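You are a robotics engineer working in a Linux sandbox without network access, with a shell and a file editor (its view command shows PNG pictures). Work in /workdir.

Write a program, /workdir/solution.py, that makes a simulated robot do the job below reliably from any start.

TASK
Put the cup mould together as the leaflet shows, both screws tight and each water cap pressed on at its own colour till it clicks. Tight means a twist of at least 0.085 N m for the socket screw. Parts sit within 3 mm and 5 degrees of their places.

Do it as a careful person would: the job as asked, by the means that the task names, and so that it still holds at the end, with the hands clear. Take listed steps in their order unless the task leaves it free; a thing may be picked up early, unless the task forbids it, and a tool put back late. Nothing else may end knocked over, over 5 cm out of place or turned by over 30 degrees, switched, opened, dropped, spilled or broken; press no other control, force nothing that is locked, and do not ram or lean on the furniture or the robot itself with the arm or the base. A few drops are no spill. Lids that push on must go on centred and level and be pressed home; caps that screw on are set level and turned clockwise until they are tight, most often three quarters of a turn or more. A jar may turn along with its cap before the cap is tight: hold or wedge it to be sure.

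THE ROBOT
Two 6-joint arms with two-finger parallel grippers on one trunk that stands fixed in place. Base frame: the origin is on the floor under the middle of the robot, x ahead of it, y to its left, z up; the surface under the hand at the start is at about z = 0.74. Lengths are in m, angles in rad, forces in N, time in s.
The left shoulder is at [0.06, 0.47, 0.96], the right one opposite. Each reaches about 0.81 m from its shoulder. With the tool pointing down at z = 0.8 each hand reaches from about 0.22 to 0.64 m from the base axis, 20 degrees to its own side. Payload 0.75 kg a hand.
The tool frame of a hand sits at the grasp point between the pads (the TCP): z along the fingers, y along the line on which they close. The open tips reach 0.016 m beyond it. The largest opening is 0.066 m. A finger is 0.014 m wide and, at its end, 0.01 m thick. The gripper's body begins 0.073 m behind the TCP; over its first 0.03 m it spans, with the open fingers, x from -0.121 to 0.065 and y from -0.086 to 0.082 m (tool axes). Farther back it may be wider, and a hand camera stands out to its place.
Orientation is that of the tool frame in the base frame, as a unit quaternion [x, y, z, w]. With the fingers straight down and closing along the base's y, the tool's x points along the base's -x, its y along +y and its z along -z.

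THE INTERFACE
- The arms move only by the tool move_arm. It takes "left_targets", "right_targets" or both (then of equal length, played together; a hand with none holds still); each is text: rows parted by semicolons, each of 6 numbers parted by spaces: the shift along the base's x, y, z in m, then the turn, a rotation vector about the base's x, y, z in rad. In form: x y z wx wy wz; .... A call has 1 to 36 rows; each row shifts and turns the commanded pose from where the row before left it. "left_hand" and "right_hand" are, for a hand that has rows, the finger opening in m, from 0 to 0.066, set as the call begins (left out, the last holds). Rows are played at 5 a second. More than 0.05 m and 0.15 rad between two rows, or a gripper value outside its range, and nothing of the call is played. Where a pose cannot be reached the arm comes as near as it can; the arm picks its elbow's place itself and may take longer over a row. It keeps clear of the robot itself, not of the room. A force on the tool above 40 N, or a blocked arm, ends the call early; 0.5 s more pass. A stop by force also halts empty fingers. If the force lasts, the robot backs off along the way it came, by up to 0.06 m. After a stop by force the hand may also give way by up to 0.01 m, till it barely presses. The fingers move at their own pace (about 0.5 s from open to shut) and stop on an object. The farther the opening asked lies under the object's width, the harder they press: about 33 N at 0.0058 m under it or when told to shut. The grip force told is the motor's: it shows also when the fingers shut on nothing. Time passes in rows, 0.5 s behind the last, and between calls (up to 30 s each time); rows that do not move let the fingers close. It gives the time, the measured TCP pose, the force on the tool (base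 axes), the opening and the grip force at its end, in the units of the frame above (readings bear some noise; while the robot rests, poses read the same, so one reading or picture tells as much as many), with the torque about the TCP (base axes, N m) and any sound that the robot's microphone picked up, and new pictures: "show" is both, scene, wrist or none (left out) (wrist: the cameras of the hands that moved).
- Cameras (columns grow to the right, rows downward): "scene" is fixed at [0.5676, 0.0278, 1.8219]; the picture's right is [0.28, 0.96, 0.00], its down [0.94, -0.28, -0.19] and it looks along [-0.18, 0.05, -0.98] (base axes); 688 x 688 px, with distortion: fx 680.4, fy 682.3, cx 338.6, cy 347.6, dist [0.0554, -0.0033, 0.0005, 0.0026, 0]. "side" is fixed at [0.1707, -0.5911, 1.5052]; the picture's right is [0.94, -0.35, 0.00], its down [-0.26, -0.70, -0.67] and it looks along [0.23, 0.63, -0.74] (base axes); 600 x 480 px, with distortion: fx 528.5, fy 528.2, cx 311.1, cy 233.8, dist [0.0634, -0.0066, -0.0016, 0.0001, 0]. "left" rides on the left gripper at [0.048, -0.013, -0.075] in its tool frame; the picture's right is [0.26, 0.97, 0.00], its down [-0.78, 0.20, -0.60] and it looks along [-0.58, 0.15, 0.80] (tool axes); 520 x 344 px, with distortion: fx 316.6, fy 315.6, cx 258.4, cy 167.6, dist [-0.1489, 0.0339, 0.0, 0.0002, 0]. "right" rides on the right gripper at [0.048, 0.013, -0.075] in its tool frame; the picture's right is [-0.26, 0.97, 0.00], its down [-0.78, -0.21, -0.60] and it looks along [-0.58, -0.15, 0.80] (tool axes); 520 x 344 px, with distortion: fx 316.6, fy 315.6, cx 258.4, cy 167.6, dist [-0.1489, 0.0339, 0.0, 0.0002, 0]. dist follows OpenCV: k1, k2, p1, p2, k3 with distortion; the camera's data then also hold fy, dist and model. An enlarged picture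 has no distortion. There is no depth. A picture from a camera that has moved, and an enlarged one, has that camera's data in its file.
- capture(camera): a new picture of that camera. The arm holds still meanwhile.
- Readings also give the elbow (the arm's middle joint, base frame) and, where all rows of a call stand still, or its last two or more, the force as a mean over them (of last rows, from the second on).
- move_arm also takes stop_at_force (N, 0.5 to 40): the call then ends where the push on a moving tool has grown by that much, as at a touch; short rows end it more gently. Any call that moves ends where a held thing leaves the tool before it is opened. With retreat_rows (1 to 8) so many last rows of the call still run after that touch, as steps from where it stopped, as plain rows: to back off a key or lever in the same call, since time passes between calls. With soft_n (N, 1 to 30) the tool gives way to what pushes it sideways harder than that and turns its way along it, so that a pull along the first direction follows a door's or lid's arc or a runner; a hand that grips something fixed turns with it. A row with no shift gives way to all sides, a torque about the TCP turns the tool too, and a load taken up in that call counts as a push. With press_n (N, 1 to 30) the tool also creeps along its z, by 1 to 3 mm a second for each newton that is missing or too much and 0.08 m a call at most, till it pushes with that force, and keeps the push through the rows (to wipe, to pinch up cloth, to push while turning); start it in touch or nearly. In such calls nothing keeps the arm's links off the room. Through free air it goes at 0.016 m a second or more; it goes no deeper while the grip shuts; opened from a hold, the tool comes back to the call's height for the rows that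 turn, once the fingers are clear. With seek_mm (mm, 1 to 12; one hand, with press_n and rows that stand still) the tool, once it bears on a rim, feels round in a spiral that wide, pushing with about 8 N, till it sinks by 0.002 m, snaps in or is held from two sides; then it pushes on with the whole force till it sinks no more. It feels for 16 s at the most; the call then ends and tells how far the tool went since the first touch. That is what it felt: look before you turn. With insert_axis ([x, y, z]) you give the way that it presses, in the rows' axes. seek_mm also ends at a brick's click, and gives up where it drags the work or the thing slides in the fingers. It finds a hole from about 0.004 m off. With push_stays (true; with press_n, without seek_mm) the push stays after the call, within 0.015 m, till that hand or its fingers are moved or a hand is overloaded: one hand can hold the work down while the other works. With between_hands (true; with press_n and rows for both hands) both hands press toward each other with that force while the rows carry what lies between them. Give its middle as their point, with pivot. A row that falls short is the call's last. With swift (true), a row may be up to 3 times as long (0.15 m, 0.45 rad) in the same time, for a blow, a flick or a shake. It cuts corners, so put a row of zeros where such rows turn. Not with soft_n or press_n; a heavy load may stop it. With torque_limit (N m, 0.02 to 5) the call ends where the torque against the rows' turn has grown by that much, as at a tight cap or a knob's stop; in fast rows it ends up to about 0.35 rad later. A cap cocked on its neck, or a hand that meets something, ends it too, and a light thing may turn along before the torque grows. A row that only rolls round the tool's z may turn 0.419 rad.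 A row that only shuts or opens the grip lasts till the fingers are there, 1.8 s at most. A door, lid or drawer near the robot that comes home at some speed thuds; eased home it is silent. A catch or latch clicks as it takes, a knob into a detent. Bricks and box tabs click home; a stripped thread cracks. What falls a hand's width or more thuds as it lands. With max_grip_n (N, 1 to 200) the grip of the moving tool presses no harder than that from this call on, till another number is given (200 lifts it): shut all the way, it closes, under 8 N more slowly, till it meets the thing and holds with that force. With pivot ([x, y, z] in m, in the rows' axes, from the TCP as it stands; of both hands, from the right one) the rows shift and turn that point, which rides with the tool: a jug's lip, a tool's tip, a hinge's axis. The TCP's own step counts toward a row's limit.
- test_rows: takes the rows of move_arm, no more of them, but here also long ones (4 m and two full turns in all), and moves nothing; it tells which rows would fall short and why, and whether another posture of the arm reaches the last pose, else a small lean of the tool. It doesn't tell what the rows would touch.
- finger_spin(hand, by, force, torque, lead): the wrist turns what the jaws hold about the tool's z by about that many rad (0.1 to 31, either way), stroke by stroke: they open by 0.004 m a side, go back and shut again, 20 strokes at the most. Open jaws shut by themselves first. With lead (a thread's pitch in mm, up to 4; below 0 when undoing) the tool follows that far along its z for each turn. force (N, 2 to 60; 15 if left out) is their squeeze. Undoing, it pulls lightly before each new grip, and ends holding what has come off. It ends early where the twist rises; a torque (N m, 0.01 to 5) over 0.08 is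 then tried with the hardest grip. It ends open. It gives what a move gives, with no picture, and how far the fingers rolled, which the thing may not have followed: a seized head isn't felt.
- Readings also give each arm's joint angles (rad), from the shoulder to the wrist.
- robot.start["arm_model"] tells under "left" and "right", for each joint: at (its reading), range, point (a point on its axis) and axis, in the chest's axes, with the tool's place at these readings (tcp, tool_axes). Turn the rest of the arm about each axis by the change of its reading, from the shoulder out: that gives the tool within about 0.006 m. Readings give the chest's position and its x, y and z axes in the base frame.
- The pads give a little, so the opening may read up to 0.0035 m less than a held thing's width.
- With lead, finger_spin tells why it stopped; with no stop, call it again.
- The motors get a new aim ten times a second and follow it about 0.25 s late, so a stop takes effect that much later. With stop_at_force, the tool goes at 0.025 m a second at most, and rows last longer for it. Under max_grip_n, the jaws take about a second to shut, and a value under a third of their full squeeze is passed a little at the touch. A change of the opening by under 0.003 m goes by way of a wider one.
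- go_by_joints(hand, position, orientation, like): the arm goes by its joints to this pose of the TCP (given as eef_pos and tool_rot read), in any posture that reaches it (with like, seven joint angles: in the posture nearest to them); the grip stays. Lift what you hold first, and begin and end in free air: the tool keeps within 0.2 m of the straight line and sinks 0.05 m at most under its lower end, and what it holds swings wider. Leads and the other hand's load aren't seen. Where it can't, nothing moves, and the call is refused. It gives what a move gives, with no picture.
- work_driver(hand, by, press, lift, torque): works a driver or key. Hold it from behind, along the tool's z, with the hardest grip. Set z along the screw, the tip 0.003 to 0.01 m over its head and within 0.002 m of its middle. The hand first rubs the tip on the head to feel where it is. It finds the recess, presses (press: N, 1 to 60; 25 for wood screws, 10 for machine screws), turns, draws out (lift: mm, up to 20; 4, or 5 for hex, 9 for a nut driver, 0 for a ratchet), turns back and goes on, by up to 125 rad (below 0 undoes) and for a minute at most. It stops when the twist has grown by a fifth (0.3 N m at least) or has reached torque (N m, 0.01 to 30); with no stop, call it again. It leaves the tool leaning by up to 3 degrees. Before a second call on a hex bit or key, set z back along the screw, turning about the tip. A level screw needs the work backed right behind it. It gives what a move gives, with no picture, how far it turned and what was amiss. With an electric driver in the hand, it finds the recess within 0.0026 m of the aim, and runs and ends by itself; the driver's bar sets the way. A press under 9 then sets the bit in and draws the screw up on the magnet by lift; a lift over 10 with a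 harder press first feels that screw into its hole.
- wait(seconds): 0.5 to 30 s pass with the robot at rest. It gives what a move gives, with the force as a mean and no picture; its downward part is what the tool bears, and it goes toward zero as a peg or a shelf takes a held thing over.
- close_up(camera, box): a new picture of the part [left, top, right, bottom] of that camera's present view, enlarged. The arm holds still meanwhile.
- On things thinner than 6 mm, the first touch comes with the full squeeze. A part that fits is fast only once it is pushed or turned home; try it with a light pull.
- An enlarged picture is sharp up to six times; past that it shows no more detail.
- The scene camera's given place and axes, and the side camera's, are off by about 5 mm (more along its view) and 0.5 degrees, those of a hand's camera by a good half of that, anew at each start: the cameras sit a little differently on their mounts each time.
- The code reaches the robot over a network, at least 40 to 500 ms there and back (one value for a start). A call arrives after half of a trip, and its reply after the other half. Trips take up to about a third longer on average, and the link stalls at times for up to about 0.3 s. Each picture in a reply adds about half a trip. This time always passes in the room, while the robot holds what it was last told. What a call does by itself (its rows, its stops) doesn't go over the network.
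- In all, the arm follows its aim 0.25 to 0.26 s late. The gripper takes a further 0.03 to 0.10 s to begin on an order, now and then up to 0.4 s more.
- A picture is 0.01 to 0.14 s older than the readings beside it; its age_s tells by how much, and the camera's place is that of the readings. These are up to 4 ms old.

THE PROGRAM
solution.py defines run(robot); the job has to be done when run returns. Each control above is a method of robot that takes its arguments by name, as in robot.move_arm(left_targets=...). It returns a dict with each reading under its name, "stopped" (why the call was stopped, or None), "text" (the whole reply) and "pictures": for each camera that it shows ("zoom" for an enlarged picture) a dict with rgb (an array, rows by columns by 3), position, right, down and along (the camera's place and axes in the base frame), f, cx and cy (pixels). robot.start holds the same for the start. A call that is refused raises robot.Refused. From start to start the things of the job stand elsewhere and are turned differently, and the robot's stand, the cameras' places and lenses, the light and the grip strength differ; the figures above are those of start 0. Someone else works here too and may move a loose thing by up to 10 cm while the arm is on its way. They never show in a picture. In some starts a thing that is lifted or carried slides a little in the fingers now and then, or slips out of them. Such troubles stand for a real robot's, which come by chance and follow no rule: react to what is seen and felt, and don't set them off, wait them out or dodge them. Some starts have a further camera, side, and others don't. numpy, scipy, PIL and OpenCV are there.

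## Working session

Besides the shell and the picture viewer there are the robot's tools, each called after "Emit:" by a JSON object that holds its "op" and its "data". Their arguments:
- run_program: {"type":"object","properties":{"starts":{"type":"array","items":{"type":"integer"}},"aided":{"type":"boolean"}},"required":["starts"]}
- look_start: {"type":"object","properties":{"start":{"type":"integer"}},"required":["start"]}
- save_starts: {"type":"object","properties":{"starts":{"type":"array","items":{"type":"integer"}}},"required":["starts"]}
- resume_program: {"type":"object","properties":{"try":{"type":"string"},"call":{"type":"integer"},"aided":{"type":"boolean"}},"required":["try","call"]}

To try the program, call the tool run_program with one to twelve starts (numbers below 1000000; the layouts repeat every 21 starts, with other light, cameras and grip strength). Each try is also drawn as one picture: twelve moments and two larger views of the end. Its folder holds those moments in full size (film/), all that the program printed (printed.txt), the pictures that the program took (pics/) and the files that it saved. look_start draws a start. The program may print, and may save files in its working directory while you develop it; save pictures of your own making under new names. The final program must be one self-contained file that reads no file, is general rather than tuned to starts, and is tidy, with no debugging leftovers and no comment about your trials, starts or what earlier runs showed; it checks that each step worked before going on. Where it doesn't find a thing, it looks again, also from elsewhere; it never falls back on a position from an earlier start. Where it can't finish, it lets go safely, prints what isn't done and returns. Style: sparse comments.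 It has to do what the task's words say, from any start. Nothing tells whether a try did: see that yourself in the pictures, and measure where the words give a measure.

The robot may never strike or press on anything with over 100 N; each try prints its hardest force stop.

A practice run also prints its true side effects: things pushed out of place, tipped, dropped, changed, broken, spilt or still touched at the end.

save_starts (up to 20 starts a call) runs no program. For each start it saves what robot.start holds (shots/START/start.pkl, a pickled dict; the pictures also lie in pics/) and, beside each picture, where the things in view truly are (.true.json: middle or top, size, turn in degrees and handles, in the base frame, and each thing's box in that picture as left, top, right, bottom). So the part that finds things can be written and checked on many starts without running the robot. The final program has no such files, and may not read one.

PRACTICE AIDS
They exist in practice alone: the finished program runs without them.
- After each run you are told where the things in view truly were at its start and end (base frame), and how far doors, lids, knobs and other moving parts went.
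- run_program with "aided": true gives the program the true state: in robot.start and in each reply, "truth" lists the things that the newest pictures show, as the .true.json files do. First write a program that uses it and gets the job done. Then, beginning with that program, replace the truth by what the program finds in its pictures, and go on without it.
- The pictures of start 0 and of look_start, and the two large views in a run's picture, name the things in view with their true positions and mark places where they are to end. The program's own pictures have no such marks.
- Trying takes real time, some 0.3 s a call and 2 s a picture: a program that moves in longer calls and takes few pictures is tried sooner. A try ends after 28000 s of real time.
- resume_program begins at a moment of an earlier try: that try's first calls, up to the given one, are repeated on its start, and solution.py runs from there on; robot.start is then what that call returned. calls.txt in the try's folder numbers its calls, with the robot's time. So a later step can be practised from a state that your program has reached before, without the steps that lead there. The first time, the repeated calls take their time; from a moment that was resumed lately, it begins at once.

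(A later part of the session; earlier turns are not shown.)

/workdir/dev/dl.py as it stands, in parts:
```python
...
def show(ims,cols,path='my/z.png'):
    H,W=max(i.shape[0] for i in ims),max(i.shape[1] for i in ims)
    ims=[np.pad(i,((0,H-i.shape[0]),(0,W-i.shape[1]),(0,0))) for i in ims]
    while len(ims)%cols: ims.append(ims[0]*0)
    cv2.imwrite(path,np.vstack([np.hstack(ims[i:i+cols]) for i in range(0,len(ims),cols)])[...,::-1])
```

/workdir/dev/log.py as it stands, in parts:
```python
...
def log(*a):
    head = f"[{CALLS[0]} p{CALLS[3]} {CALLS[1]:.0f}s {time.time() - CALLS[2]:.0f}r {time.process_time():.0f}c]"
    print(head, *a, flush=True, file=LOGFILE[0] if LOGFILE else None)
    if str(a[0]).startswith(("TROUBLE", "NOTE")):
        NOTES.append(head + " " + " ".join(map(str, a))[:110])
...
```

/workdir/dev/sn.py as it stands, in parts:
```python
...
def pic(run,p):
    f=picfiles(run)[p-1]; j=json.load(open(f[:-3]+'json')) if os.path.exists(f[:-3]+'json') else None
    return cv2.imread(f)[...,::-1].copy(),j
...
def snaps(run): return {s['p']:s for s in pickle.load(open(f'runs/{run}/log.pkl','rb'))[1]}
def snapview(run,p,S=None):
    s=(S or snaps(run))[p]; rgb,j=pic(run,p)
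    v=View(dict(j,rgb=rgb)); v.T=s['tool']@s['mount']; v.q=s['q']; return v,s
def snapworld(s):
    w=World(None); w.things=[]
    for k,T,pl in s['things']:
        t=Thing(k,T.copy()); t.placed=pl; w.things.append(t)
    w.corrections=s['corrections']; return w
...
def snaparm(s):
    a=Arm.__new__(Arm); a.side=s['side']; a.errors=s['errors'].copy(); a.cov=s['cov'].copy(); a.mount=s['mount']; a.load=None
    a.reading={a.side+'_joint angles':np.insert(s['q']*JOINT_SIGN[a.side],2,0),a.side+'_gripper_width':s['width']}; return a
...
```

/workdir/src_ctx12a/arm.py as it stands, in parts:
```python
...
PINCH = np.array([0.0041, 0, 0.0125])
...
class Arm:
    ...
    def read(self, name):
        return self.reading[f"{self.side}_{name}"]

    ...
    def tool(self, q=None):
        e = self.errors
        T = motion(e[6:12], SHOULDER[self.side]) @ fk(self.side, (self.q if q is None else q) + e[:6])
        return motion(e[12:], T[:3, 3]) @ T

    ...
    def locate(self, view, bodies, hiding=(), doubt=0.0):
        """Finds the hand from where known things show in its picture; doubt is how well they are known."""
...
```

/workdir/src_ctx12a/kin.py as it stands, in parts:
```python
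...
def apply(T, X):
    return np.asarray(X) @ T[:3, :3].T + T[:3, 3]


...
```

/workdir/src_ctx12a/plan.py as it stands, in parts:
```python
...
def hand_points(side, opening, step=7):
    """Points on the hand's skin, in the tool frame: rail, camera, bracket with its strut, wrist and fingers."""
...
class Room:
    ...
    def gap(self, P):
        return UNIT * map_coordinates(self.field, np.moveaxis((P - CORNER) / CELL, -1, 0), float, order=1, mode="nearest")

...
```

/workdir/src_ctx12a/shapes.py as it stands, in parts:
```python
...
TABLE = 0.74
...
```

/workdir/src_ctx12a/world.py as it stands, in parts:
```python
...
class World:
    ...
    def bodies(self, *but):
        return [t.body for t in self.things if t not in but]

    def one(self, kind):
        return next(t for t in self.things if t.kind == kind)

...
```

```bash
cd /workdir && dev/L 024_start39 | sed -n '499,597p' | grep -v "still there\|locate\|barred" | cut -c1-230; dev/L 024_start39 | sed -n '677,780p' | grep  "room\|TROUBLE\|seen" | cut -c1-150; dev/L 024_start39 | grep "found\|rack\|holder\|fixt" | head -8 | cut -c1-200; ls runs/024_start39/pics | wc -l
```

```text
[415 p113 895s 798r 108c] screw left 22.0 [(np.float64(14.0), np.float64(-0.8), 0.016, 0.055, 0.036, 0.0), (np.float64(1.5), np.float64(0.92), 0.024, 0.055, 0.025, 0.0)] [0.6209 0.0931 0.74 ] [0.5289 0.0748 0.81 ] True
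[417 p114 904s 802r 109c] seen screw 0.66 [ 0.2 0.3 -0. ]
[419 p115 907s 805r 109c] seen screw 0.65 [ 0.4 -0.5 -0. ]
[419 p115 907s 805r 109c] room 1.3 3.0 [-2.6 2.6 -1.5]
[429 p115 924s 813r 109c] TEXT stopped in row 5 (left hand): the force on the tool passed its limit at 40 N (the readings are from after the stop); the commanded pose is now the measured one
[429 p115 924s 813r 109c] TROUBLE the left arm was stopped: stopped in row 5 (left hand): the force on the tool passed its limit at 40 N (the readings are from after the stop); the commanded pose is now the measured one
[433 p116 933s 817r 110c] looking for ['screw']
[433 p116 933s 820r 111c] spots 15
[433 p116 933s 821r 112c] found screw 0.46 [0.6192 0.0934 0.74 ] [-0. -0. 1.]
[433 p116 933s 821r 112c] missing []
[442 p122 955s 845r 119c] postures [(0.6, 0.0, 0.0, 1.0), (0.26, -0.0, -0.0, -1.0), (0.19, 0.9, 0.5, 0.1), (0.16, -0.9, -0.4, 0.1), (0.16, -1.0, -0.1, 0.1)]
[442 p122 955s 845r 119c] NOTE examined screw True 0.6 [0.6212 0.0924 0.752 ] [0. 0. 1.]
[442 p122 955s 853r 123c] screw left 8.0 [(np.float64(0.4), np.float64(-0.53), 0.024, 0.055, 0.036, 0.0), (np.float64(1.5), np.float64(1.05), 0.024, 0.055, 0.025, 0.0)] [0.6041 0.1883 0.74 ] [0.496 0.1892 0.81 ] True
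[444 p123 971s 860r 124c] seen screw 0.62 [-0.2 -0.1 -0. ]
[446 p124 974s 862r 124c] seen screw 0.6 [ 1.1 0.6 -0. ]
[446 p124 974s 862r 124c] room 4.0 4.0 [0. 0. 0.]
[455 p124 989s 869r 125c] at grasp [ 0.8 -1.1 1.1 -2.9 -3.3 1.6]
[456 p124 990s 869r 125c] gripped 0.0001 22.9 [ 2.5 -1.1 3.5 -1.8 -9.5 0.5]
[456 p124 990s 869r 125c] TROUBLE the fingers missed the screw
[460 p125 999s 874r 125c] looking for ['screw']
[460 p125 999s 877r 127c] spots 11
[460 p125 999s 877r 128c] missing ['screw']
[468 p132 1009s 888r 128c] looking for ['screw']
[468 p132 1009s 900r 137c] spots 71
[468 p132 1009s 900r 137c] found screw 0.52 [0.6077 0.1876 0.7429] [-0.01 0.99 0.11]
[468 p132 1009s 900r 137c] missing []
[468 p132 1009s 901r 138c] change [0.656 0.232 0.74 ] 0.038
[477 p138 1044s 937r 158c] postures [(0.41, -0.1, 1.0, 0.1), (0.39, 0.1, 1.0, 0.1), (0.39, -0.1, 1.0, 0.1), (0.19, -0.0, -1.0, 0.1), (0.18, -0.4, 0.9, 0.1)]
[477 p138 1044s 937r 158c] NOTE examined screw True 0.41 [0.6076 0.1987 0.7443] [-0.06 0.99 0.11]
[477 p138 1044s 944r 162c] screw left 29.0 [(np.float64(20.9), np.float64(-1.06), 0.016, 0.055, 0.036, 0.0), (np.float64(1.8), np.float64(1.44), 0.024, 0.055, 0.025, 0.0)] [0.6212 0.0924 0.74 ] [0.496 0.1892 0.81 ] True
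[479 p139 1072s 955r 163c] seen screw 0.64 [-0.2 1.4 -0. ]
[481 p140 1076s 958r 163c] seen screw 0.61 [ 0.7 -1.2 -0. ]
[481 p140 1076s 958r 163c] room 0.7 2.0 [-1.3 0.3 -0.5]
[491 p140 1094s 967r 163c] TEXT stopped in row 4 (left hand): the force on the tool passed its limit at 49 N (the readings are from after the stop); the commanded pose is now the measured one
[491 p140 1094s 967r 163c] TROUBLE the left arm was stopped: stopped in row 4 (left hand): the force on the tool passed its limit at 49 N (the readings are from after the stop); the commanded pose is now the measured one
[495 p141 1104s 971r 164c] looking for ['screw']
[495 p141 1104s 973r 166c] spots 15
[495 p141 1104s 974r 166c] found screw 0.53 [0.6221 0.0924 0.74 ] [-0. -0. 1.]
[495 p141 1104s 974r 166c] missing []
[504 p147 1127s 993r 173c] postures [(0.59, 0.0, 0.0, 1.0), (0.27, -0.0, 0.0, -1.0), (0.22, 0.9, 0.4, 0.1), (0.22, -0.9, -0.4, 0.1), (0.2, -1.0, -0.3, 0.1)]
[504 p147 1127s 993r 173c] NOTE examined screw True 0.59 [0.6211 0.0924 0.752 ] [0. 0. 1.]
[504 p147 1127s 997r 176c] screw left 41.0 [(np.float64(4.7), np.float64(0.0), 0.019, 0.055, 0.033, 0.0), (np.float64(8.0), np.float64(0.39), 0.024, 0.055, 0.025, 0.0)] [0.6083 0.1868 0.7429] [0.5289 0.0748 0.81 ] True
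[506 p148 1141s 1003r 176c] seen screw 0.6 [0.1 0.5 0. ]
[508 p149 1144s 1005r 177c] seen screw 0.56 [-0.4 0.7 -0. ]
[508 p149 1144s 1005r 177c] room 2.9 3.6 [-1. -0. 0.]
[526 p149 1172s 1018r 177c] NOTE not settled [ 2.4 2.6 1.5 5.8 -20.3 8.1]
[545 p149 1202s 1032r 177c] NOTE not settled [ 2.5 3.1 1.6 -2.1 -14.8 30.4]
[564 p149 1232s 1046r 177c] NOTE not settled [ 1.8 3.4 1.1 17.9 -6.1 33.2]
[564 p149 1232s 1046r 177c] TROUBLE the fingers do not get round the part
[568 p150 1245s 1052r 178c] looking for ['screw']
[568 p150 1245s 1054r 180c] spots 11
[568 p150 1245s 1054r 180c] missing ['screw']
[576 p157 1256s 1066r 181c] looking for ['screw']
[576 p157 1256s 1081r 191c] spots 69
[576 p157 1256s 1082r 191c] found screw 0.56 [0.6057 0.1838 0.7429] [-0.16 0.98 0.11]
[576 p157 1256s 1082r 191c] missing []
[576 p157 1256s 1082r 191c] change [0.656 0.232 0.74 ] 0.037
[585 p163 1290s 1116r 209c] postures [(0.38, -0.1, 1.0, 0.1), (0.38, -0.1, 1.0, 0.1), (0.2, 0.1, 1.0, 0.1), (0.19, -0.0, -0.0, -1.0), (0.18, 0.1, -1.0, 0.1)]
[585 p163 1290s 1116r 209c] NOTE examined screw True 0.38 [0.6046 0.1949 0.7443] [-0.14 0.98 0.11]
[675 p190 1533s 1321r 245c] seen screw 0.62 [-2.2 1.5 -0. ]
[677 p191 1536s 1323r 246c] seen screw 0.51 [ 1.5 -1.2 -0. ]
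[677 p191 1536s 1323r 246c] room 1.5 2.5 [-1.3 0.3 -0.5]
[686 p191 1554s 1331r 246c] TROUBLE the left arm was stopped: stopped in row 5 (left hand): the force on the tool passed its limit at 42 N (the readin
[701 p199 1597s 1367r 257c] seen screw 0.66 [ 0.1 0.2 -0. ]
[703 p200 1600s 1369r 258c] seen screw 0.68 [ 0. -0.3 -0. ]
[703 p200 1600s 1370r 258c] room 1.3 3.0 [-2.6 2.6 -1.5]
[715 p200 1622s 1380r 258c] TROUBLE the left arm was stopped: stopped in row 3 (left hand): the force on the tool passed its limit at 40 N (the readin
[730 p208 1665s 1415r 269c] seen screw 0.65 [ 0.6 0.3 -0. ]
[732 p209 1668s 1418r 269c] seen screw 0.58 [-0.9 0.3 -0. ]
[732 p209 1668s 1418r 269c] room 1.5 2.9 [-2.1 2.8 -1.9]
[740 p209 1683s 1424r 269c] TROUBLE the left arm was stopped: stopped in row 4 (left hand): the force on the tool passed its limit at 40 N (the readin
[755 p217 1728s 1465r 283c] seen screw 0.67 [-0.3 2.2 -0. ]
[757 p218 1732s 1468r 283c] seen screw 0.65 [ 0.3 -0.6 -0. ]
[757 p218 1732s 1468r 283c] room 1.3 3.0 [-1.9 2. -1.1]
[772 p218 1757s 1480r 283c] TROUBLE the left arm was stopped: stopped in row 3 (left hand): the force on the tool passed its limit at 40 N (the readin
[788 p226 1801s 1511r 292c] seen screw 0.63 [-0.8 -1.1 -0. ]
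[790 p227 1804s 1513r 292c] seen screw 0.58 [-0.9 0.8 -0. ]
[790 p227 1804s 1513r 292c] room 2.3 3.0 [-1.1 1.4 -1. ]
[798 p227 1819s 1520r 292c] TROUBLE the left arm was stopped: stopped in row 6 (left hand): the force on the tool passed its limit at 46 N (the readin
[11 p8 16s 28r 9c] rack 0.78 [ -0. 137.] -91.0
[11 p8 16s 29r 10c] holder 0.65 [239.9 134.9] -90.0
[11 p8 16s 37r 16c] found stripper 0.87 [0.3835 0.4345 0.74 ] [0. 0. 1.]
[11 p8 16s 37r 16c] found runner 0.79 [0.6854 0.4598 0.74 ] [-0. -0. 1.]
[11 p8 16s 37r 16c] found cavity 0.77 [0.5139 0.465 0.74 ] [-0. 0. 1.]
[11 p8 16s 66r 25c] found core 0.88 [0.4344 0.0883 0.74 ] [-0. 0. 1.]
[11 p8 16s 66r 25c] found ring 0.88 [0.4136 0.0145 0.74 ] [0. 0. 1.]
[11 p8 16s 66r 25c] found ring 0.87 [ 0.595 -0.0388 0.74 ] [ 0. -0. 1.]
462
```

View /workdir/runs/024_start39/film.png

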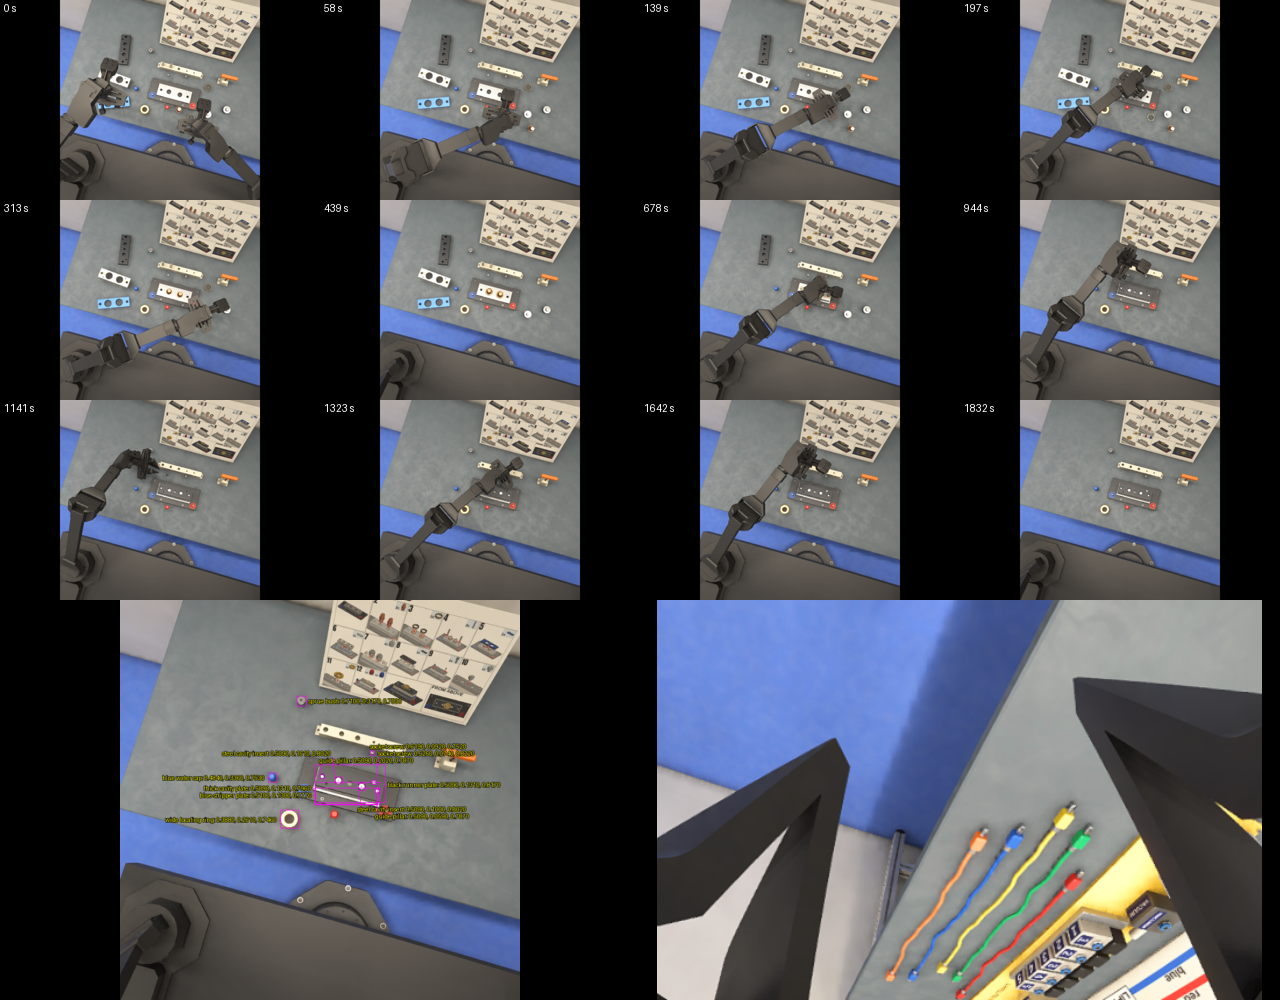

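```bash
cd /workdir && cat dev/sn.py | head -30; cat dev/dl.py; ls runs/024_start39/pics | sed -n '220,236p'; cat src/parts.py | head -60
```

```text
exec(open('dev/dl.py').read())
def picfiles(run): return sorted((f for f in glob.glob(f'runs/{run}/pics/*.png') if '/000_' not in f),key=lambda f:int(f.split('/')[-1].split('_')[0]))
def pic(run,p):
    f=picfiles(run)[p-1]; j=json.load(open(f[:-3]+'json')) if os.path.exists(f[:-3]+'json') else None
    return cv2.imread(f)[...,::-1].copy(),j
import os
def snaps(run): return {s['p']:s for s in pickle.load(open(f'runs/{run}/log.pkl','rb'))[1]}
def snapview(run,p,S=None):
    s=(S or snaps(run))[p]; rgb,j=pic(run,p)
    v=View(dict(j,rgb=rgb)); v.T=s['tool']@s['mount']; v.q=s['q']; return v,s
def snapworld(s):
    w=World(None); w.things=[]
    for k,T,pl in s['things']:
        t=Thing(k,T.copy()); t.placed=pl; w.things.append(t)
    w.corrections=s['corrections']; return w
def sceneview(run,p,corr,white=None):
    rgb,j=pic(run,p); v=View(dict(j,rgb=rgb)); v.T=corr@v.T; v.white=table_colour(v) if white is None else white; return v
def snaparm(s):
    a=Arm.__new__(Arm); a.side=s['side']; a.errors=s['errors'].copy(); a.cov=s['cov'].copy(); a.mount=s['mount']; a.load=None
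    a.reading={a.side+'_joint angles':np.insert(s['q']*JOINT_SIGN[a.side],2,0),a.side+'_gripper_width':s['width']}; return a
def handview(run,p,S,w):
    v,s=snapview(run,p,S); a=snaparm(s); a.locate(v,w.bodies(w.one('leaflet')),doubt=0.001); v.white=table_colour(v,[a.own_fingers(),*w.bodies()]); return v,a
exec(open('dev/geo.py').read())
def unflat(x):
    if isinstance(x,dict) and 'jpg' in x: x=dict(x,rgb=cv2.imdecode(x['jpg'],1))
    if isinstance(x,dict) and 'rgb' in x:
        T=x['T']; v=View(dict(rgb=x['rgb'],f=x['f'][0],fy=x['f'][1],cx=x['c'][0],cy=x['c'][1],dist=x['dist'],right=T[:3,0],down=T[:3,1],along=T[:3,2],position=T[:3,3])); return v
    return x
def data(run): return [[unflat(x) for x in d] for d in pickle.load(open(f'runs/{run}/data.pkl','rb'))]
def show(ims,cols,path='my/z.png'):
    H,W=max(i.shape[0] for i in ims),max(i.shape[1] for i in ims)
    ims=[np.pad(i,((0,H-i.shape[0]),(0,W-i.shape[1]),(0,0))) for i in ims]
    while len(ims)%cols: ims.append(ims[0]*0)
    cv2.imwrite(path,np.vstack([np.hstack(ims[i:i+cols]) for i in range(0,len(ims),cols)])[...,::-1])
433_left.png
435_left.json
435_left.png
440_left.json
440_left.png
442_left.json
442_left.png
444_left.json
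444_left.png
452_left.json
452_left.png
455_left.json
455_left.png
459_left.json
459_left.png
463_left.json
463_left.png
SCREW_HOLE = (57, 17)
NIPPLE = (112, -36)
KEY, KEY_FOOT, HOLDER = 108, 4, 45
MASS = {"stripper": 0.15, "cavity": 0.4, "runner": 0.25}
SHEET = [(-210, 0, 10), (210, 0, 10), (210, 145, 267), (-210, 145, 267)]
SHAPES = {
    "core": [Turned(solid((10.8, 0), (12, 1.2), (12, 20), (15, 20), (15, 30), (14, 30), (10.8, 52), (9, 54)))],
    "ring": [Turned([(16.5, 0), (17.9, 0), (19, 1.1), (19, 8.9), (17.9, 10), (16.5, 10), (15.4, 8.9), (15.4, 1.1),
                     (16.5, 0)])],
    "pillar": [Turned(solid((4.5, 0), (6, 1.5), (6, 68), (4.5, 70)))],
    "insert": [Turned(solid((17.7, 0), (19, 1.3), (19, 27.3), (18.5, 27.8), (9, 27.8), (9, 38), (7.5, 40)))],
    "screw": [Turned(solid((2.3, 0), (3, 0.7), (3, 18), (5, 18), (5, 23.5), (4.5, 24)), [(3.3, 24)])],
    "bush": [Turned(solid((4.9, 0), (6, 1.1), (6, 13.5), (12, 13.5), (12, 24.3), (10.8, 25.5)), [(2.9, 25.5)])],
    "collar": [Turned([(13.6, 0), (22.8, 0), (24, 1.2), (24, 10.8), (22.8, 12), (13.6, 12), (12.4, 10.8), (12.4, 1.2),
                       (13.6, 0)])],
    **dict.fromkeys(("red cap", "blue cap"), [Turned(solid((10.9, 0), (10.9, 17.5), (9.5, 17.5), (9.5, 23.6), (6.5, 27)))]),
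    "stripper": [slab(170, 52, 0, 10, pair(72, 0, 13.5) + pair(30, 0, 39.6))],
    "cavity": [slab(170, 52, 0, 28, pair(72, 0, 12.9) + pair(30, 0, 38.4) + pair(*SCREW_HOLE, 5.8))],
    "runner": [slab(170, 52, 0, 14, pair(72, 0, 12.8) + pair(30, 0, 19.3) + pair(*SCREW_HOLE, 6.7) + [(0, 0, 12.4)])],
    "base": [slab(180, 64, 12, 32, pair(72, 0, 12.4) + pair(30, 0, 24.4), foot=False),
             bevelled(269.6, 115.8, 0, 12.15, 1.1, [(s * NIPPLE[0], NIPPLE[1], 33.9) for s in (1, -1)]),
             *[Turned(solid((4.45, 12), (4.45, 27), (3.4, 28)), at=(s * NIPPLE[0], NIPPLE[1], 0)) for s in (1, -1)],
             *[Turned(solid((4.55, 13.9), (2, 14)), at=(s * x, y, 0)) for s in (1, -1)
               for x, y in ((120, 44), (60, -47))]],
    "rack": [slab(230, 28, 2.5, 26, [(-100, 0, 13.8), (-55, 0, 13.8), (-10, 0, 13.6), (35, 0, 7.2), (75, 0, 7.2)],
                  foot=False), slab(254, 28, 0, 2.5, foot=False)],
    "holder": [slab(32, 32, 3, HOLDER, [(0, 0, 8)]), slab(56, 32, 0, 3, marks=pair(21.4, 0, 7), foot=False)],
    "key": [pebble((80.2, 16, 20), KEY - 10, 3.75), smooth([*hexagon(4.85, 0)[1:], *hexagon(4.85, KEY - 20)[1:]])],
    "leaflet": [Hull(SHEET + [(x, 150, 0) for x, _, _ in SHEET[:2]] + [(x, -4, 0) for x, _, _ in SHEET[:2]],
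                     sides(SHEET))],
}
THREADED = [Turned(SHAPES["screw"][0].profile / MM, [(3.3, 24), *((3, z) for z in np.arange(1.5, 17, 2.2))])]
SOCKET = [socket(5.2, 20.4, 24, 6.6)]


def fingers(opening, margin=0.0):
    """Both fingers in the tool frame; with a margin they only serve to hide things."""
    out = []
    for s in (1, -1):
        def rim(x0, x1, y0, y1, z):
            corners = ((x1 + margin, y0 - margin), (x0 - margin, y0 - margin), (x0 - margin, y1 + margin),
                       (x1 + margin, y1 + margin))
            return [np.array((x, s * (opening / MM / 2 + y), z)) for x, y in corners]
        tip, mid = rim(-0.9, 9.1, 0, 1.3, 15.3 + margin), rim(-19, 19.6, 4.7, 24.7, -38)
        lines = [(a, a + (b - a) * k) for a, b, k in zip(tip, mid, (0.8, 1, 0.1, 0.6))] + [tip[:2]]
        out.append(Hull(tip + mid, lines))
        if margin:
            out.append(Hull(mid + rim(-25, 26, 5.5, 24, -44) + rim(-28, 29, 6, 24, -50) + rim(-28, 29, 6, 24, -58)
                            + rim(-22, 22, 6, 26, -75)))
    return out
```

```bash
cd /workdir && export OMP_NUM_THREADS=1 OPENBLAS_NUM_THREADS=1 && cat dev/geo.py | head -20 && cat > dev/y1.py <<'E'
import sys
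exec(open('dev/sn.py').read())
def overlay(run,p,S,scale=2):
    v,s=snapview(run,p,S); w=snapworld(s); im=cv2.resize(v.rgb,None,fx=scale,fy=scale,interpolation=cv2.INTER_CUBIC)
    a=snaparm(s); a.locate(v,w.bodies(w.one('leaflet')),doubt=0.001)
    return v,s,w,a,im
if __name__=='__main__':
    run=sys.argv[1]; S=snaps(run); ims=[]
    for p in map(int,sys.argv[2:]):
        ims.append(cv2.resize(pic(run,p)[0],None,fx=1.5,fy=1.5,interpolation=cv2.INTER_CUBIC))
    show(ims,2)
E
python3 dev/y1.py 024_start39 114 115 123 124 148 149 && python3 - <<'E'
import pickle,numpy as np
np.set_printoptions(precision=1,suppress=True,linewidth=220)
LOG,SN=pickle.load(open('/workdir/runs/024_start39/log.pkl','rb'))
s=[x for x in SN if x['p']==115][0]
i=[k for k,l in enumerate(LOG) if l[0]=='left' and np.allclose(l[2],s['q'])][0]
for l in LOG[i:i+11]:
    side,free,start,last,way,command,q,band,n=l
    print(free,n,'step',(last-start)*1e3,'got',(q-start)*1e3,'lead',(command-q)*1e3,'band',band*1e3)
E
```

```text
import pickle,sys
exec(''.join(open(f).read() for f in ('dev/head.py','src/kin.py','src/shapes.py','src/parts.py','src/vision.py','src/find.py','src/world.py','dev/log.py','src/arm.py','src/plan.py','src/order.py')))
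np.set_printoptions(precision=4,suppress=True,linewidth=160)
def fitgen(view,solids,T,basis,others=(),reaches=(12,8,5,3,2,2,2)):
    for reach in reaches:
        E=outline(view,solids,T,others,3); uv,n=pixels_and_normals(view,E,T); d,w=nearest_edges(view,uv,n,reach)
        def mv(x): return pose(rot(x[3:])@T[:3,:3],T[:3,3]+x[:3])
        J=np.stack([((pixels_and_normals(view,E,mv(np.eye(6)[b]*1e-5))[0]-uv)*n).sum(1)/1e-5 for b in basis],1)
        x=np.zeros(len(basis))
        for it in range(5):
            ww=w/(1+((d-J@x)/(reach/4))**2); x=np.linalg.lstsq(J*np.sqrt(ww)[:,None],d*np.sqrt(ww),rcond=None)[0]
        X=np.zeros(6); X[list(basis)]=x; T=mv(X)
    return T
def coarse(view,solids,T,R=60,others=()):
    E=outline(view,solids,T,others,4); uv,n=pixels_and_normals(view,E,T)
    gx=cv2.Sobel(view.img,-1,1,0)/8; gy=cv2.Sobel(view.img,-1,0,1)/8
    S=np.zeros((2*R+1,2*R+1)); maps={}
    for (u,v),m in zip(uv.round().astype(int),n):
        b=int(round(np.arctan2(m[1],m[0])/np.pi*8))%8
        if b not in maps:
True 2 step [  0.    4.3  16.5   0.  -21.8  -1.3] got [  0.   7.   5.   0. -14.  -6.] lead [ -1.    9.9  15.   -1.8 -10.9   1.4] band [ 1.1 12.6  3.6  2.2  3.1  3.3]
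True 1 step [0.  0.  3.9 1.6 0.  3.3] got [ 0.  6.  0.  4. -1.  0.] lead [-1.   4.9  8.5 -0.2 -6.8  6.1] band [ 1.1 12.5  4.5  2.2  3.5  2.8]
True 1 step [ 0.   0.  -7.5 -1.7  9.5  2.3] got [ 0.  0. -3. -5.  5. 11.] lead [-1.   4.9 -9.2  1.3  7.9 -5.7] band [ 1.1 12.5  4.7  2.   3.5  3. ]
True 1 step [ 0.   0.   0.   2.  -2.3 -7.2] got [ 0.  0.  0.  3. -9. -9.] lead [-1.   4.9 -8.1  0.9  3.  -0.9] band [ 1.1 12.5  5.2  1.9  3.7  2.7]
True 1 step [0.  0.  0.  0.  6.7 0. ] got [0. 0. 2. 0. 0. 0.] lead [ -1.    4.9 -10.    1.2  10.   -1.5] band [ 1.1 12.5  5.2  1.8  3.4  2.5]
True 1 step [ 0.   0.  -6.4  0.  13.   0. ] got [0. 0. 3. 0. 5. 0.] lead [ -1.    4.9 -14.6   1.2  11.7  -1.5] band [ 1.1 12.5  5.2  1.8  3.7  2.5]
True 2 step [ -1.3  36.7 -47.1  -0.8   3.2  -0.6] got [ -2.  34. -50.   2.  14.  -7.] lead [-0.4 15.3 -3.1 -4.6 -6.9  3.9] band [ 1.1 12.5  5.9  1.8  3.9  2.5]
True 1 step [  0.    0.   20.8 -11.5 -51.8  11.2] got [  3.  -5.  19.  -9. -24.  -3.] lead [ -3.9  19.1   7.6  -4.4 -31.5  16.5] band [ 1.1 12.6  5.8  1.9  3.7  2.3]
True 1 step [ -6.4   0.   11.6   9.3 -37.4   0. ] got [ -1. -10.  26.   2. -24.  -4.] lead [ -6.4  29.1  -8.4   9.2 -18.2  13. ] band [ 1.1 12.6  5.9  1.9  4.8  3.1]
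False 14 step [   8.5 -236.9   11.     5.8  225.7  -13.8] got [   7. -256.   28.    1.  201.  -10.] lead [  2.5  31.6 -22.1   7.2  29.5  -6.8] band [ 1.1 12.6  5.1  2.3  4.8  3.1]
True 5 step [-138.5 -624.9 1083.3  135.2 -354.1 -358. ] got [-140. -627. 1072.  145. -362. -360.] lead [  0.4 -10.4  16.4  -7.5   3.1  -1.1] band [ 1.1 12.6  5.1  2.3  4.8  3.1]
```

View /workdir/my/z.png

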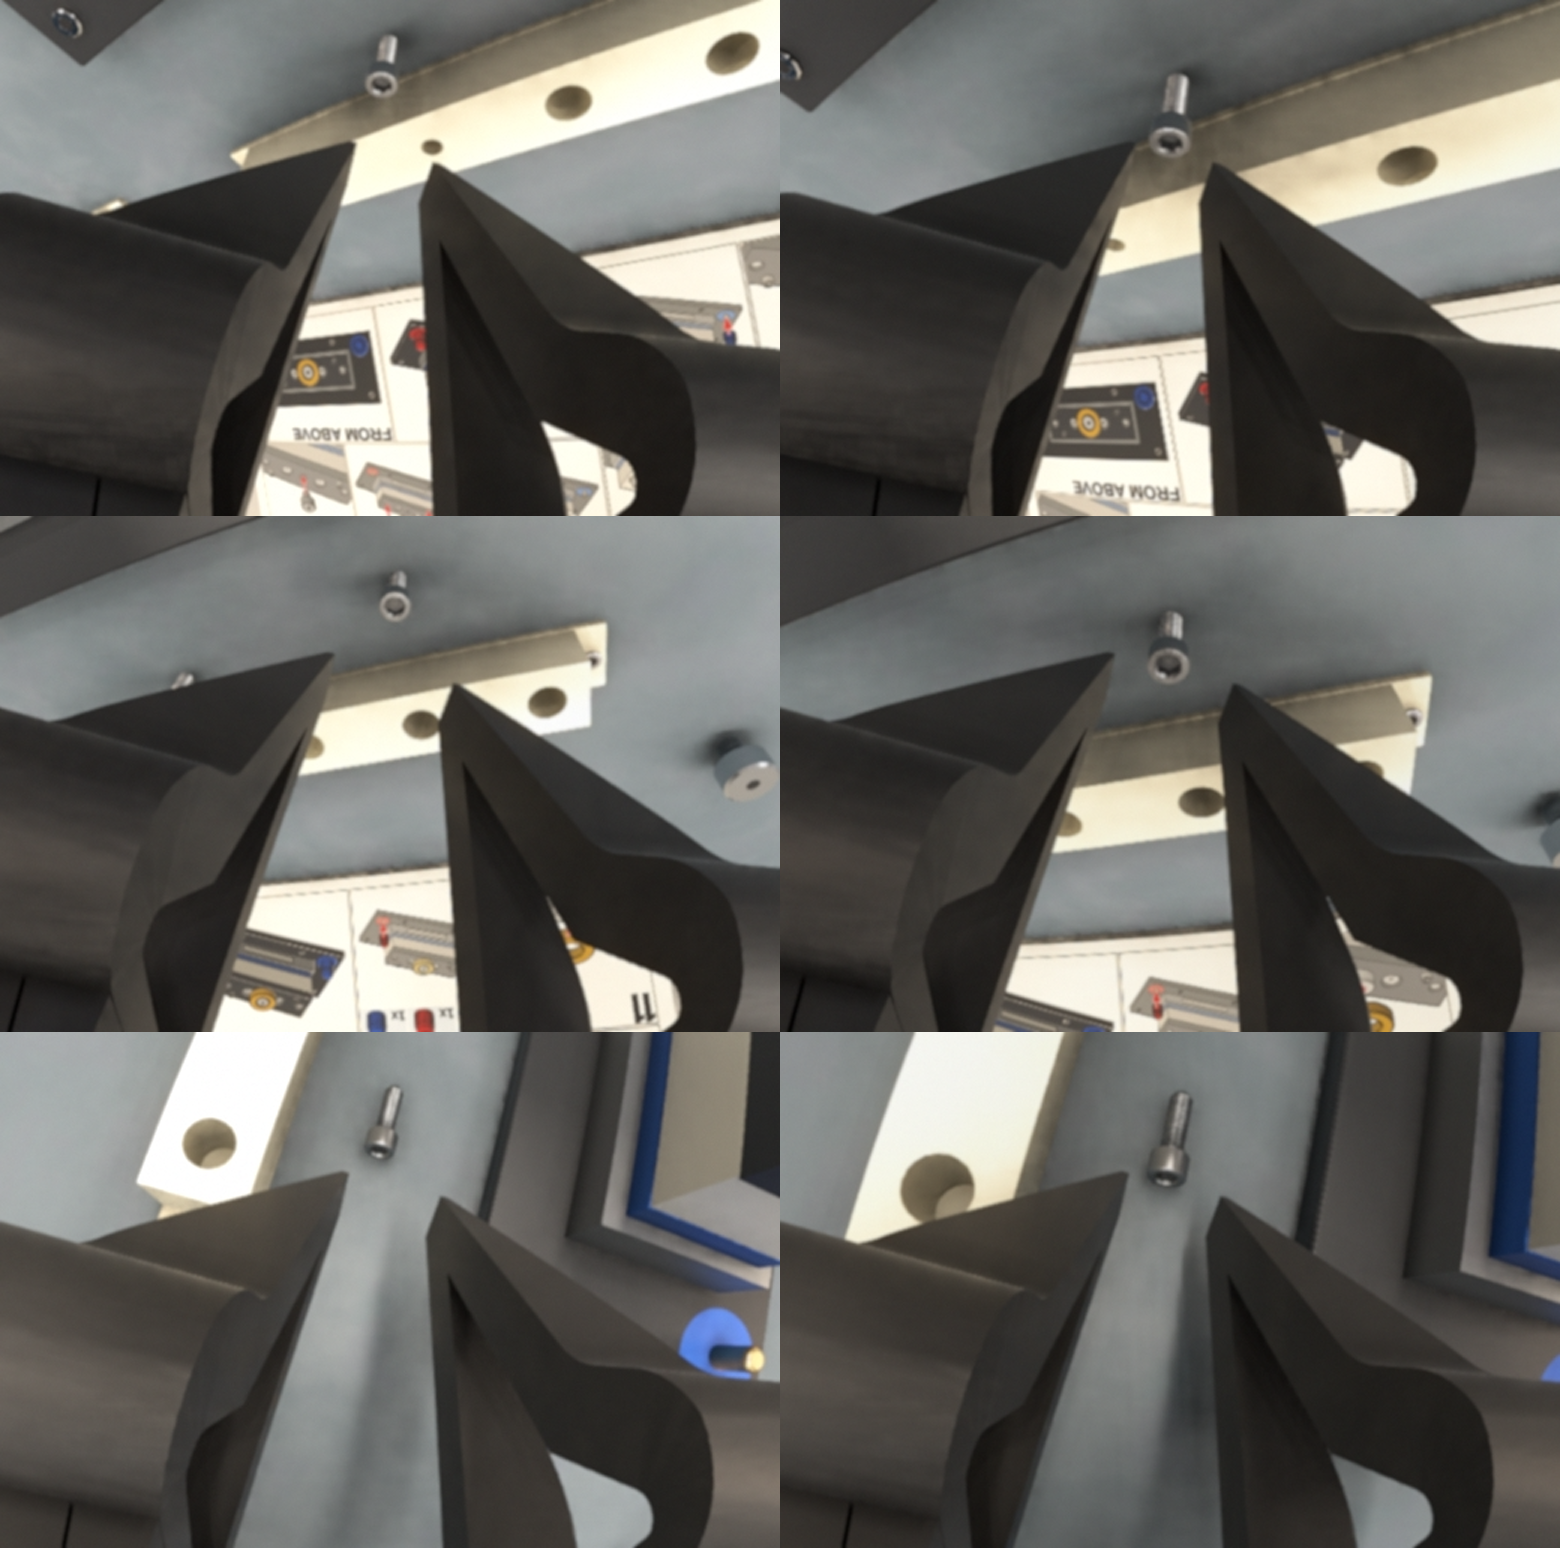

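```bash
cd /workdir && export OMP_NUM_THREADS=1 OPENBLAS_NUM_THREADS=1 && cat > dev/y2.py <<'E'
import sys
exec(open('dev/sn.py').read())
def log(*a): pass
np.set_printoptions(precision=1,suppress=True,linewidth=240)
run=sys.argv[1]; S=snaps(run); LOG_=pickle.load(open(f'runs/{run}/log.pkl','rb'))[0]
for arg in sys.argv[2:]:
    p,op,n=arg.split(','); p=int(p); op=float(op)*1e-3
    v,s=snapview(run,p,S); w=snapworld(s); a=snaparm(s); a.locate(v,w.bodies(w.one('leaflet')),doubt=0.001)
    i=[k for k,l in enumerate(LOG_) if l[0]==a.side and np.allclose(l[2],s['q'])][0]
    print('p',p)
    for l in LOG_[i:i+int(n)]:
        side,free,start,last,way,command,q,band,m=l
        T=a.tool(q); H=hand_points(a.side,op,3); P=apply(T,H); out=[]
        for t in w.things:
            g=gap(P,[t.body],0.05); k=g.argmin(); out.append((g[k],t.kind,H[k]))
        out.append(((P[:,2]-TABLE).min(),'table',H[P[:,2].argmin()]))
        out.sort(key=first)
        print(m,'miss',(q-last)*1e3,'tip',(apply(T,PINCH)-(0,0,TABLE))*1e3,' | '.join(f'{k} {g*1e3:.1f} {(h*1e3).round()}' for g,k,h in out[:3]))
E
python3 dev/y2.py 024_start39 115,16,9 124,24,10 149,19,12 200,16,11
```

```text
p 115
2 miss [  0.    2.7 -11.5   0.    7.8  -4.7] tip [615.9  98.5  36.3] screw 8.4 [ 9.  8. 15.] | runner 9.3 [ 66.  -9. -74.] | rack 9.6 [-1. 10. 15.]
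1 miss [ 0.   6.  -3.9  2.4 -1.  -3.3] tip [615.5  99.6  32.4] runner 5.8 [ 66. -25. -74.] | screw 6.4 [ 2. -8. 15.] | rack 7.8 [-1. 11. 14.]
1 miss [ 0.   0.   4.5 -3.3 -4.5  8.7] tip [614.9  98.9  33.2] screw 6.5 [ 6.  8. 15.] | runner 6.7 [ 66. -12. -74.] | rack 8.5 [-1. 11. 14.]
1 miss [ 0.   0.   0.   1.  -6.7 -1.8] tip [616.7  98.5  33.8] runner 6.5 [ 66. -25. -74.] | screw 6.5 [ 6. -8. 15.] | rack 7.1 [-1. 10. 15.]
1 miss [ 0.   0.   2.   0.  -6.7  0. ] tip [616.2  98.8  33. ] runner 6.0 [ 66. -25. -74.] | screw 6.3 [ 6. -8. 15.] | rack 7.4 [-1. 10. 15.]
1 miss [ 0.   0.   9.4  0.  -8.   0. ] tip [614.7  99.7  31.6] runner 5.3 [ 66. -12. -74.] | screw 5.6 [ 2.  8. 15.] | rack 8.3 [-2. 12. 13.]
2 miss [-0.7 -2.7 -2.9  2.8 10.8 -6.4] tip [617.3  96.7  26.3] runner -0.2 [ 66. -25. -74.] | screw 2.6 [-1.  8. 15.] | rack 5.1 [-3. 13. 11.]
1 miss [  3.   -5.   -1.8   2.5  27.8 -14.2] tip [618.4  96.7  24.6] runner -1.4 [ 66. -25. -74.] | screw 2.7 [-1. -8. 15.] | rack 4.1 [-3. 13. 11.]
1 miss [  5.4 -10.   14.4  -7.3  13.4  -4. ] tip [618.2  96.8  23.4] runner -2.2 [ 66. -25. -74.] | screw 2.7 [-1. -8. 15.] | rack 4.0 [-3. 13.  9.]
p 124
4 miss [-2.6 -0.2 -0.6  3.2 -1.5 -4.4] tip [604.6 187.7  25.3] screw 7.0 [  6. -12.  15.] | rack 13.6 [-6. 21. -0.] | runner 18.1 [ 66. -25. -74.]
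1 miss [ 0.   1.   4.4 -1.5 -3.8 -1.6] tip [604.2 188.7  20.1] screw 6.5 [  6. -12.  15.] | runner 12.7 [ 66. -25. -74.] | rack 12.8 [-7. 23. -4.]
1 miss [ 2.   0.   8.4 -2.1 -3.6  0. ] tip [603.8 190.2  19.4] screw 5.3 [  2. -12.  15.] | runner 12.4 [ 66. -25. -74.] | rack 12.6 [-8. 23. -5.]
1 miss [0.  0.  3.1 4.2 1.4 0.4] tip [604.2 190.   20.9] screw 5.3 [  2. -12.  15.] | rack 12.9 [-7. 23. -4.] | runner 13.8 [ 66. -25. -74.]
1 miss [  0.    4.  -14.   -2.2   4.5   3. ] tip [606.8 187.1  22.9] screw 6.5 [  9. -12.  15.] | rack 11.4 [-6. 21. -0.] | runner 15.1 [ 66. -25. -74.]
1 miss [0.  0.  3.  1.1 6.5 1.9] tip [603.2 190.1  21.5] screw 5.7 [  2. -12.  15.] | rack 13.5 [-7. 23. -4.] | runner 15.1 [ 66. -25. -74.]
1 miss [ 0.   0.  -7.  -4.2 10.6 -1. ] tip [604.3 188.   23.7] screw 7.0 [  6. -12.  15.] | rack 13.4 [-7. 22. -1.] | runner 16.9 [ 66.  -1. -74.]
1 miss [ 0.   2.  -9.3 -2.6  4.   0. ] tip [606.  187.5  23.6] screw 6.5 [  6. -12.  15.] | rack 12.2 [-6. 21. -0.] | runner 16.3 [ 66.  -1. -74.]
1 miss [ 0.   1.  -5.  -3.1  0.   0. ] tip [605.8 187.6  23. ] screw 6.5 [  6. -12.  15.] | rack 12.4 [-6. 21. -0.] | runner 15.7 [ 66.  -1. -74.]
14 miss [ -0.    2.1 -10.6   4.    2.5  -3.3] tip [600.4 192.4 174.2] base 50.0 [ -21.  -84. -104.] | leaflet 50.0 [ -21.  -84. -104.] | rack 50.0 [ -21.  -84. -104.]
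p 149
2 miss [ 1.6 -4.4  7.1  1.4 -1.1  7.8] tip [605.9 219.9  18. ] rack 5.7 [-12. -25. -16.] | screw 8.0 [  6. -10.  15.] | table 12.5 [-1. 12. 15.]
1 miss [-0.9  2.  -3.  -7.  -1.5  3.3] tip [607.4 217.1  18.3] rack 4.5 [-12. -25. -16.] | screw 7.5 [  2. -10.  15.] | table 12.8 [-1. 12. 15.]
1 miss [-1.8  2.  -2.  -2.6  0.4 -4.5] tip [606.5 217.2  17.5] rack 5.3 [-13. -26. -19.] | screw 6.7 [  2. -10.  15.] | table 12.0 [ -1. -12.  15.]
1 miss [-2.6  2.  -5.   6.   4.4 -5.1] tip [605.8 217.5  17.3] rack 5.3 [-13. -26. -19.] | screw 6.5 [  2. -10.  15.] | table 11.8 [ -1. -12.  15.]
1 miss [-0.6  1.   0.   0.8  0.   2. ] tip [606.2 218.3  17. ] rack 5.3 [-12. -25. -16.] | screw 7.3 [  2. -10.  15.] | table 11.5 [ -1. -12.  15.]
3 miss [ 1.9  0.1  1.4 -4.  -3.1 -2.2] tip [607.6 211.9   9.5] rack 2.8 [-14. -28. -22.] | table 4.0 [ -1. -12.  15.] | screw 4.0 [  2. -10.  15.]
1 miss [ 7.9  2.  -6.  -3.2  8.9  1.8] tip [609.4 212.2   8.9] rack 1.4 [-13. -26. -19.] | screw 3.2 [ 2. 10. 15.] | table 3.4 [-1. 12. 15.]
1 miss [ 6.4  0.  -1.  -2.7  1.4  0.5] tip [609.5 212.1   8.2] rack 1.1 [ -3. -26. -19.] | table 2.8 [-1. 12. 15.] | screw 3.1 [ 2. 10. 15.]
1 miss [ 6.6  0.   0.  -3.3  0.   0.7] tip [609.4 212.4   8. ] rack 1.2 [ -3. -26. -19.] | table 2.6 [-1. 12. 15.] | screw 3.2 [ 2. 10. 15.]
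1 miss [ 4.7  0.  -4.   1.7  0.  -5. ] tip [609.9 211.7   8.6] rack 1.0 [-13. -26. -19.] | screw 2.7 [ 2. 10. 15.] | table 3.1 [-1. 12. 15.]
1 miss [ 7.   0.  -1.9 -4.1 -2.2 -5.1] tip [610.4 212.4   8.3] rack 0.6 [ -3. -26. -19.] | screw 2.2 [ 2. 10. 15.] | table 2.7 [-120.   28.  -95.]
1 miss [ 6.1 -4.   5.  -8.5 -6.   7. ] tip [610.4 211.7   8.9] rack 0.9 [-13. -26. -19.] | screw 2.1 [ 2. 10. 15.] | table 3.3 [-1. 12. 15.]
p 200
3 miss [ 0.2  3.3  2.6  0.6 -1.5  1.1] tip [614.3 100.   31.4] runner 4.8 [ 66. -25. -74.] | screw 5.9 [ 2. -8. 15.] | rack 8.5 [-2. 12. 12.]
1 miss [ 0.   0.   3.  -7.  -1.1 -0.4] tip [614.   98.7  33.6] screw 6.8 [ 6.  8. 15.] | runner 6.9 [ 66.  -9. -74.] | rack 9.3 [-2. 12. 13.]
1 miss [  0.    3.  -15.    7.7   5.6  -2.2] tip [617.7  99.   36.7] screw 8.2 [ 9. -8. 15.] | rack 8.9 [ 2. 10. 15.] | runner 9.2 [ 66. -25. -74.]
1 miss [ 0.   2.   1.3 -5.1  2.7  3. ] tip [613.6  99.2  32.5] runner 6.4 [ 66. -12. -74.] | screw 6.5 [ 2.  8. 15.] | rack 9.4 [-2. 12. 13.]
1 miss [ 0.  -2.  -7.8 -0.4  0.  -5.2] tip [617.1  97.7  38.5] screw 10.0 [ 9. 10. 15.] | rack 10.6 [ 2. 10. 15.] | runner 11.1 [ 66.  -6. -74.]
1 miss [ 1.   2.   1.  -3.1  2.   7. ] tip [614.3 100.   33.1] runner 7.0 [ 66. -12. -74.] | screw 7.1 [ 2.  8. 15.] | rack 8.8 [-2. 12. 13.]
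3 miss [ 2.8  0.2 -3.6 -1.9  2.  -1.5] tip [619.2  97.3  25.3] runner -0.2 [ 66. -25. -74.] | screw 1.7 [-1. -8. 15.] | rack 3.6 [-2. 12. 12.]
1 miss [  4.2  -4.   -6.2   1.   23.5 -13.7] tip [620.2  96.2  26. ] runner -0.1 [ 66. -25. -74.] | screw 1.6 [ 2. -8. 15.] | rack 2.9 [-2. 12. 13.]
1 miss [  2.4  -5.   -0.8   6.   16.9 -18.1] tip [620.1  96.1  25.1] runner -0.6 [ 66. -25. -74.] | screw 1.7 [ 2. -8. 15.] | rack 2.7 [-2. 12. 12.]
1 miss [  2.  -11.   10.1   9.5   7.1 -20.7] tip [620.5  96.5  25.6] runner -0.9 [ 66. -25. -77.] | screw 1.2 [ 2. -8. 15.] | rack 2.7 [-2. 12. 13.]
1 miss [  3.   -6.7  -0.4  -1.6  16.9 -15.9] tip [620.1  96.3  26.4] runner 1.3 [ 66. -25. -74.] | screw 1.7 [ 2. -8. 15.] | rack 3.0 [-2. 12. 13.]
```

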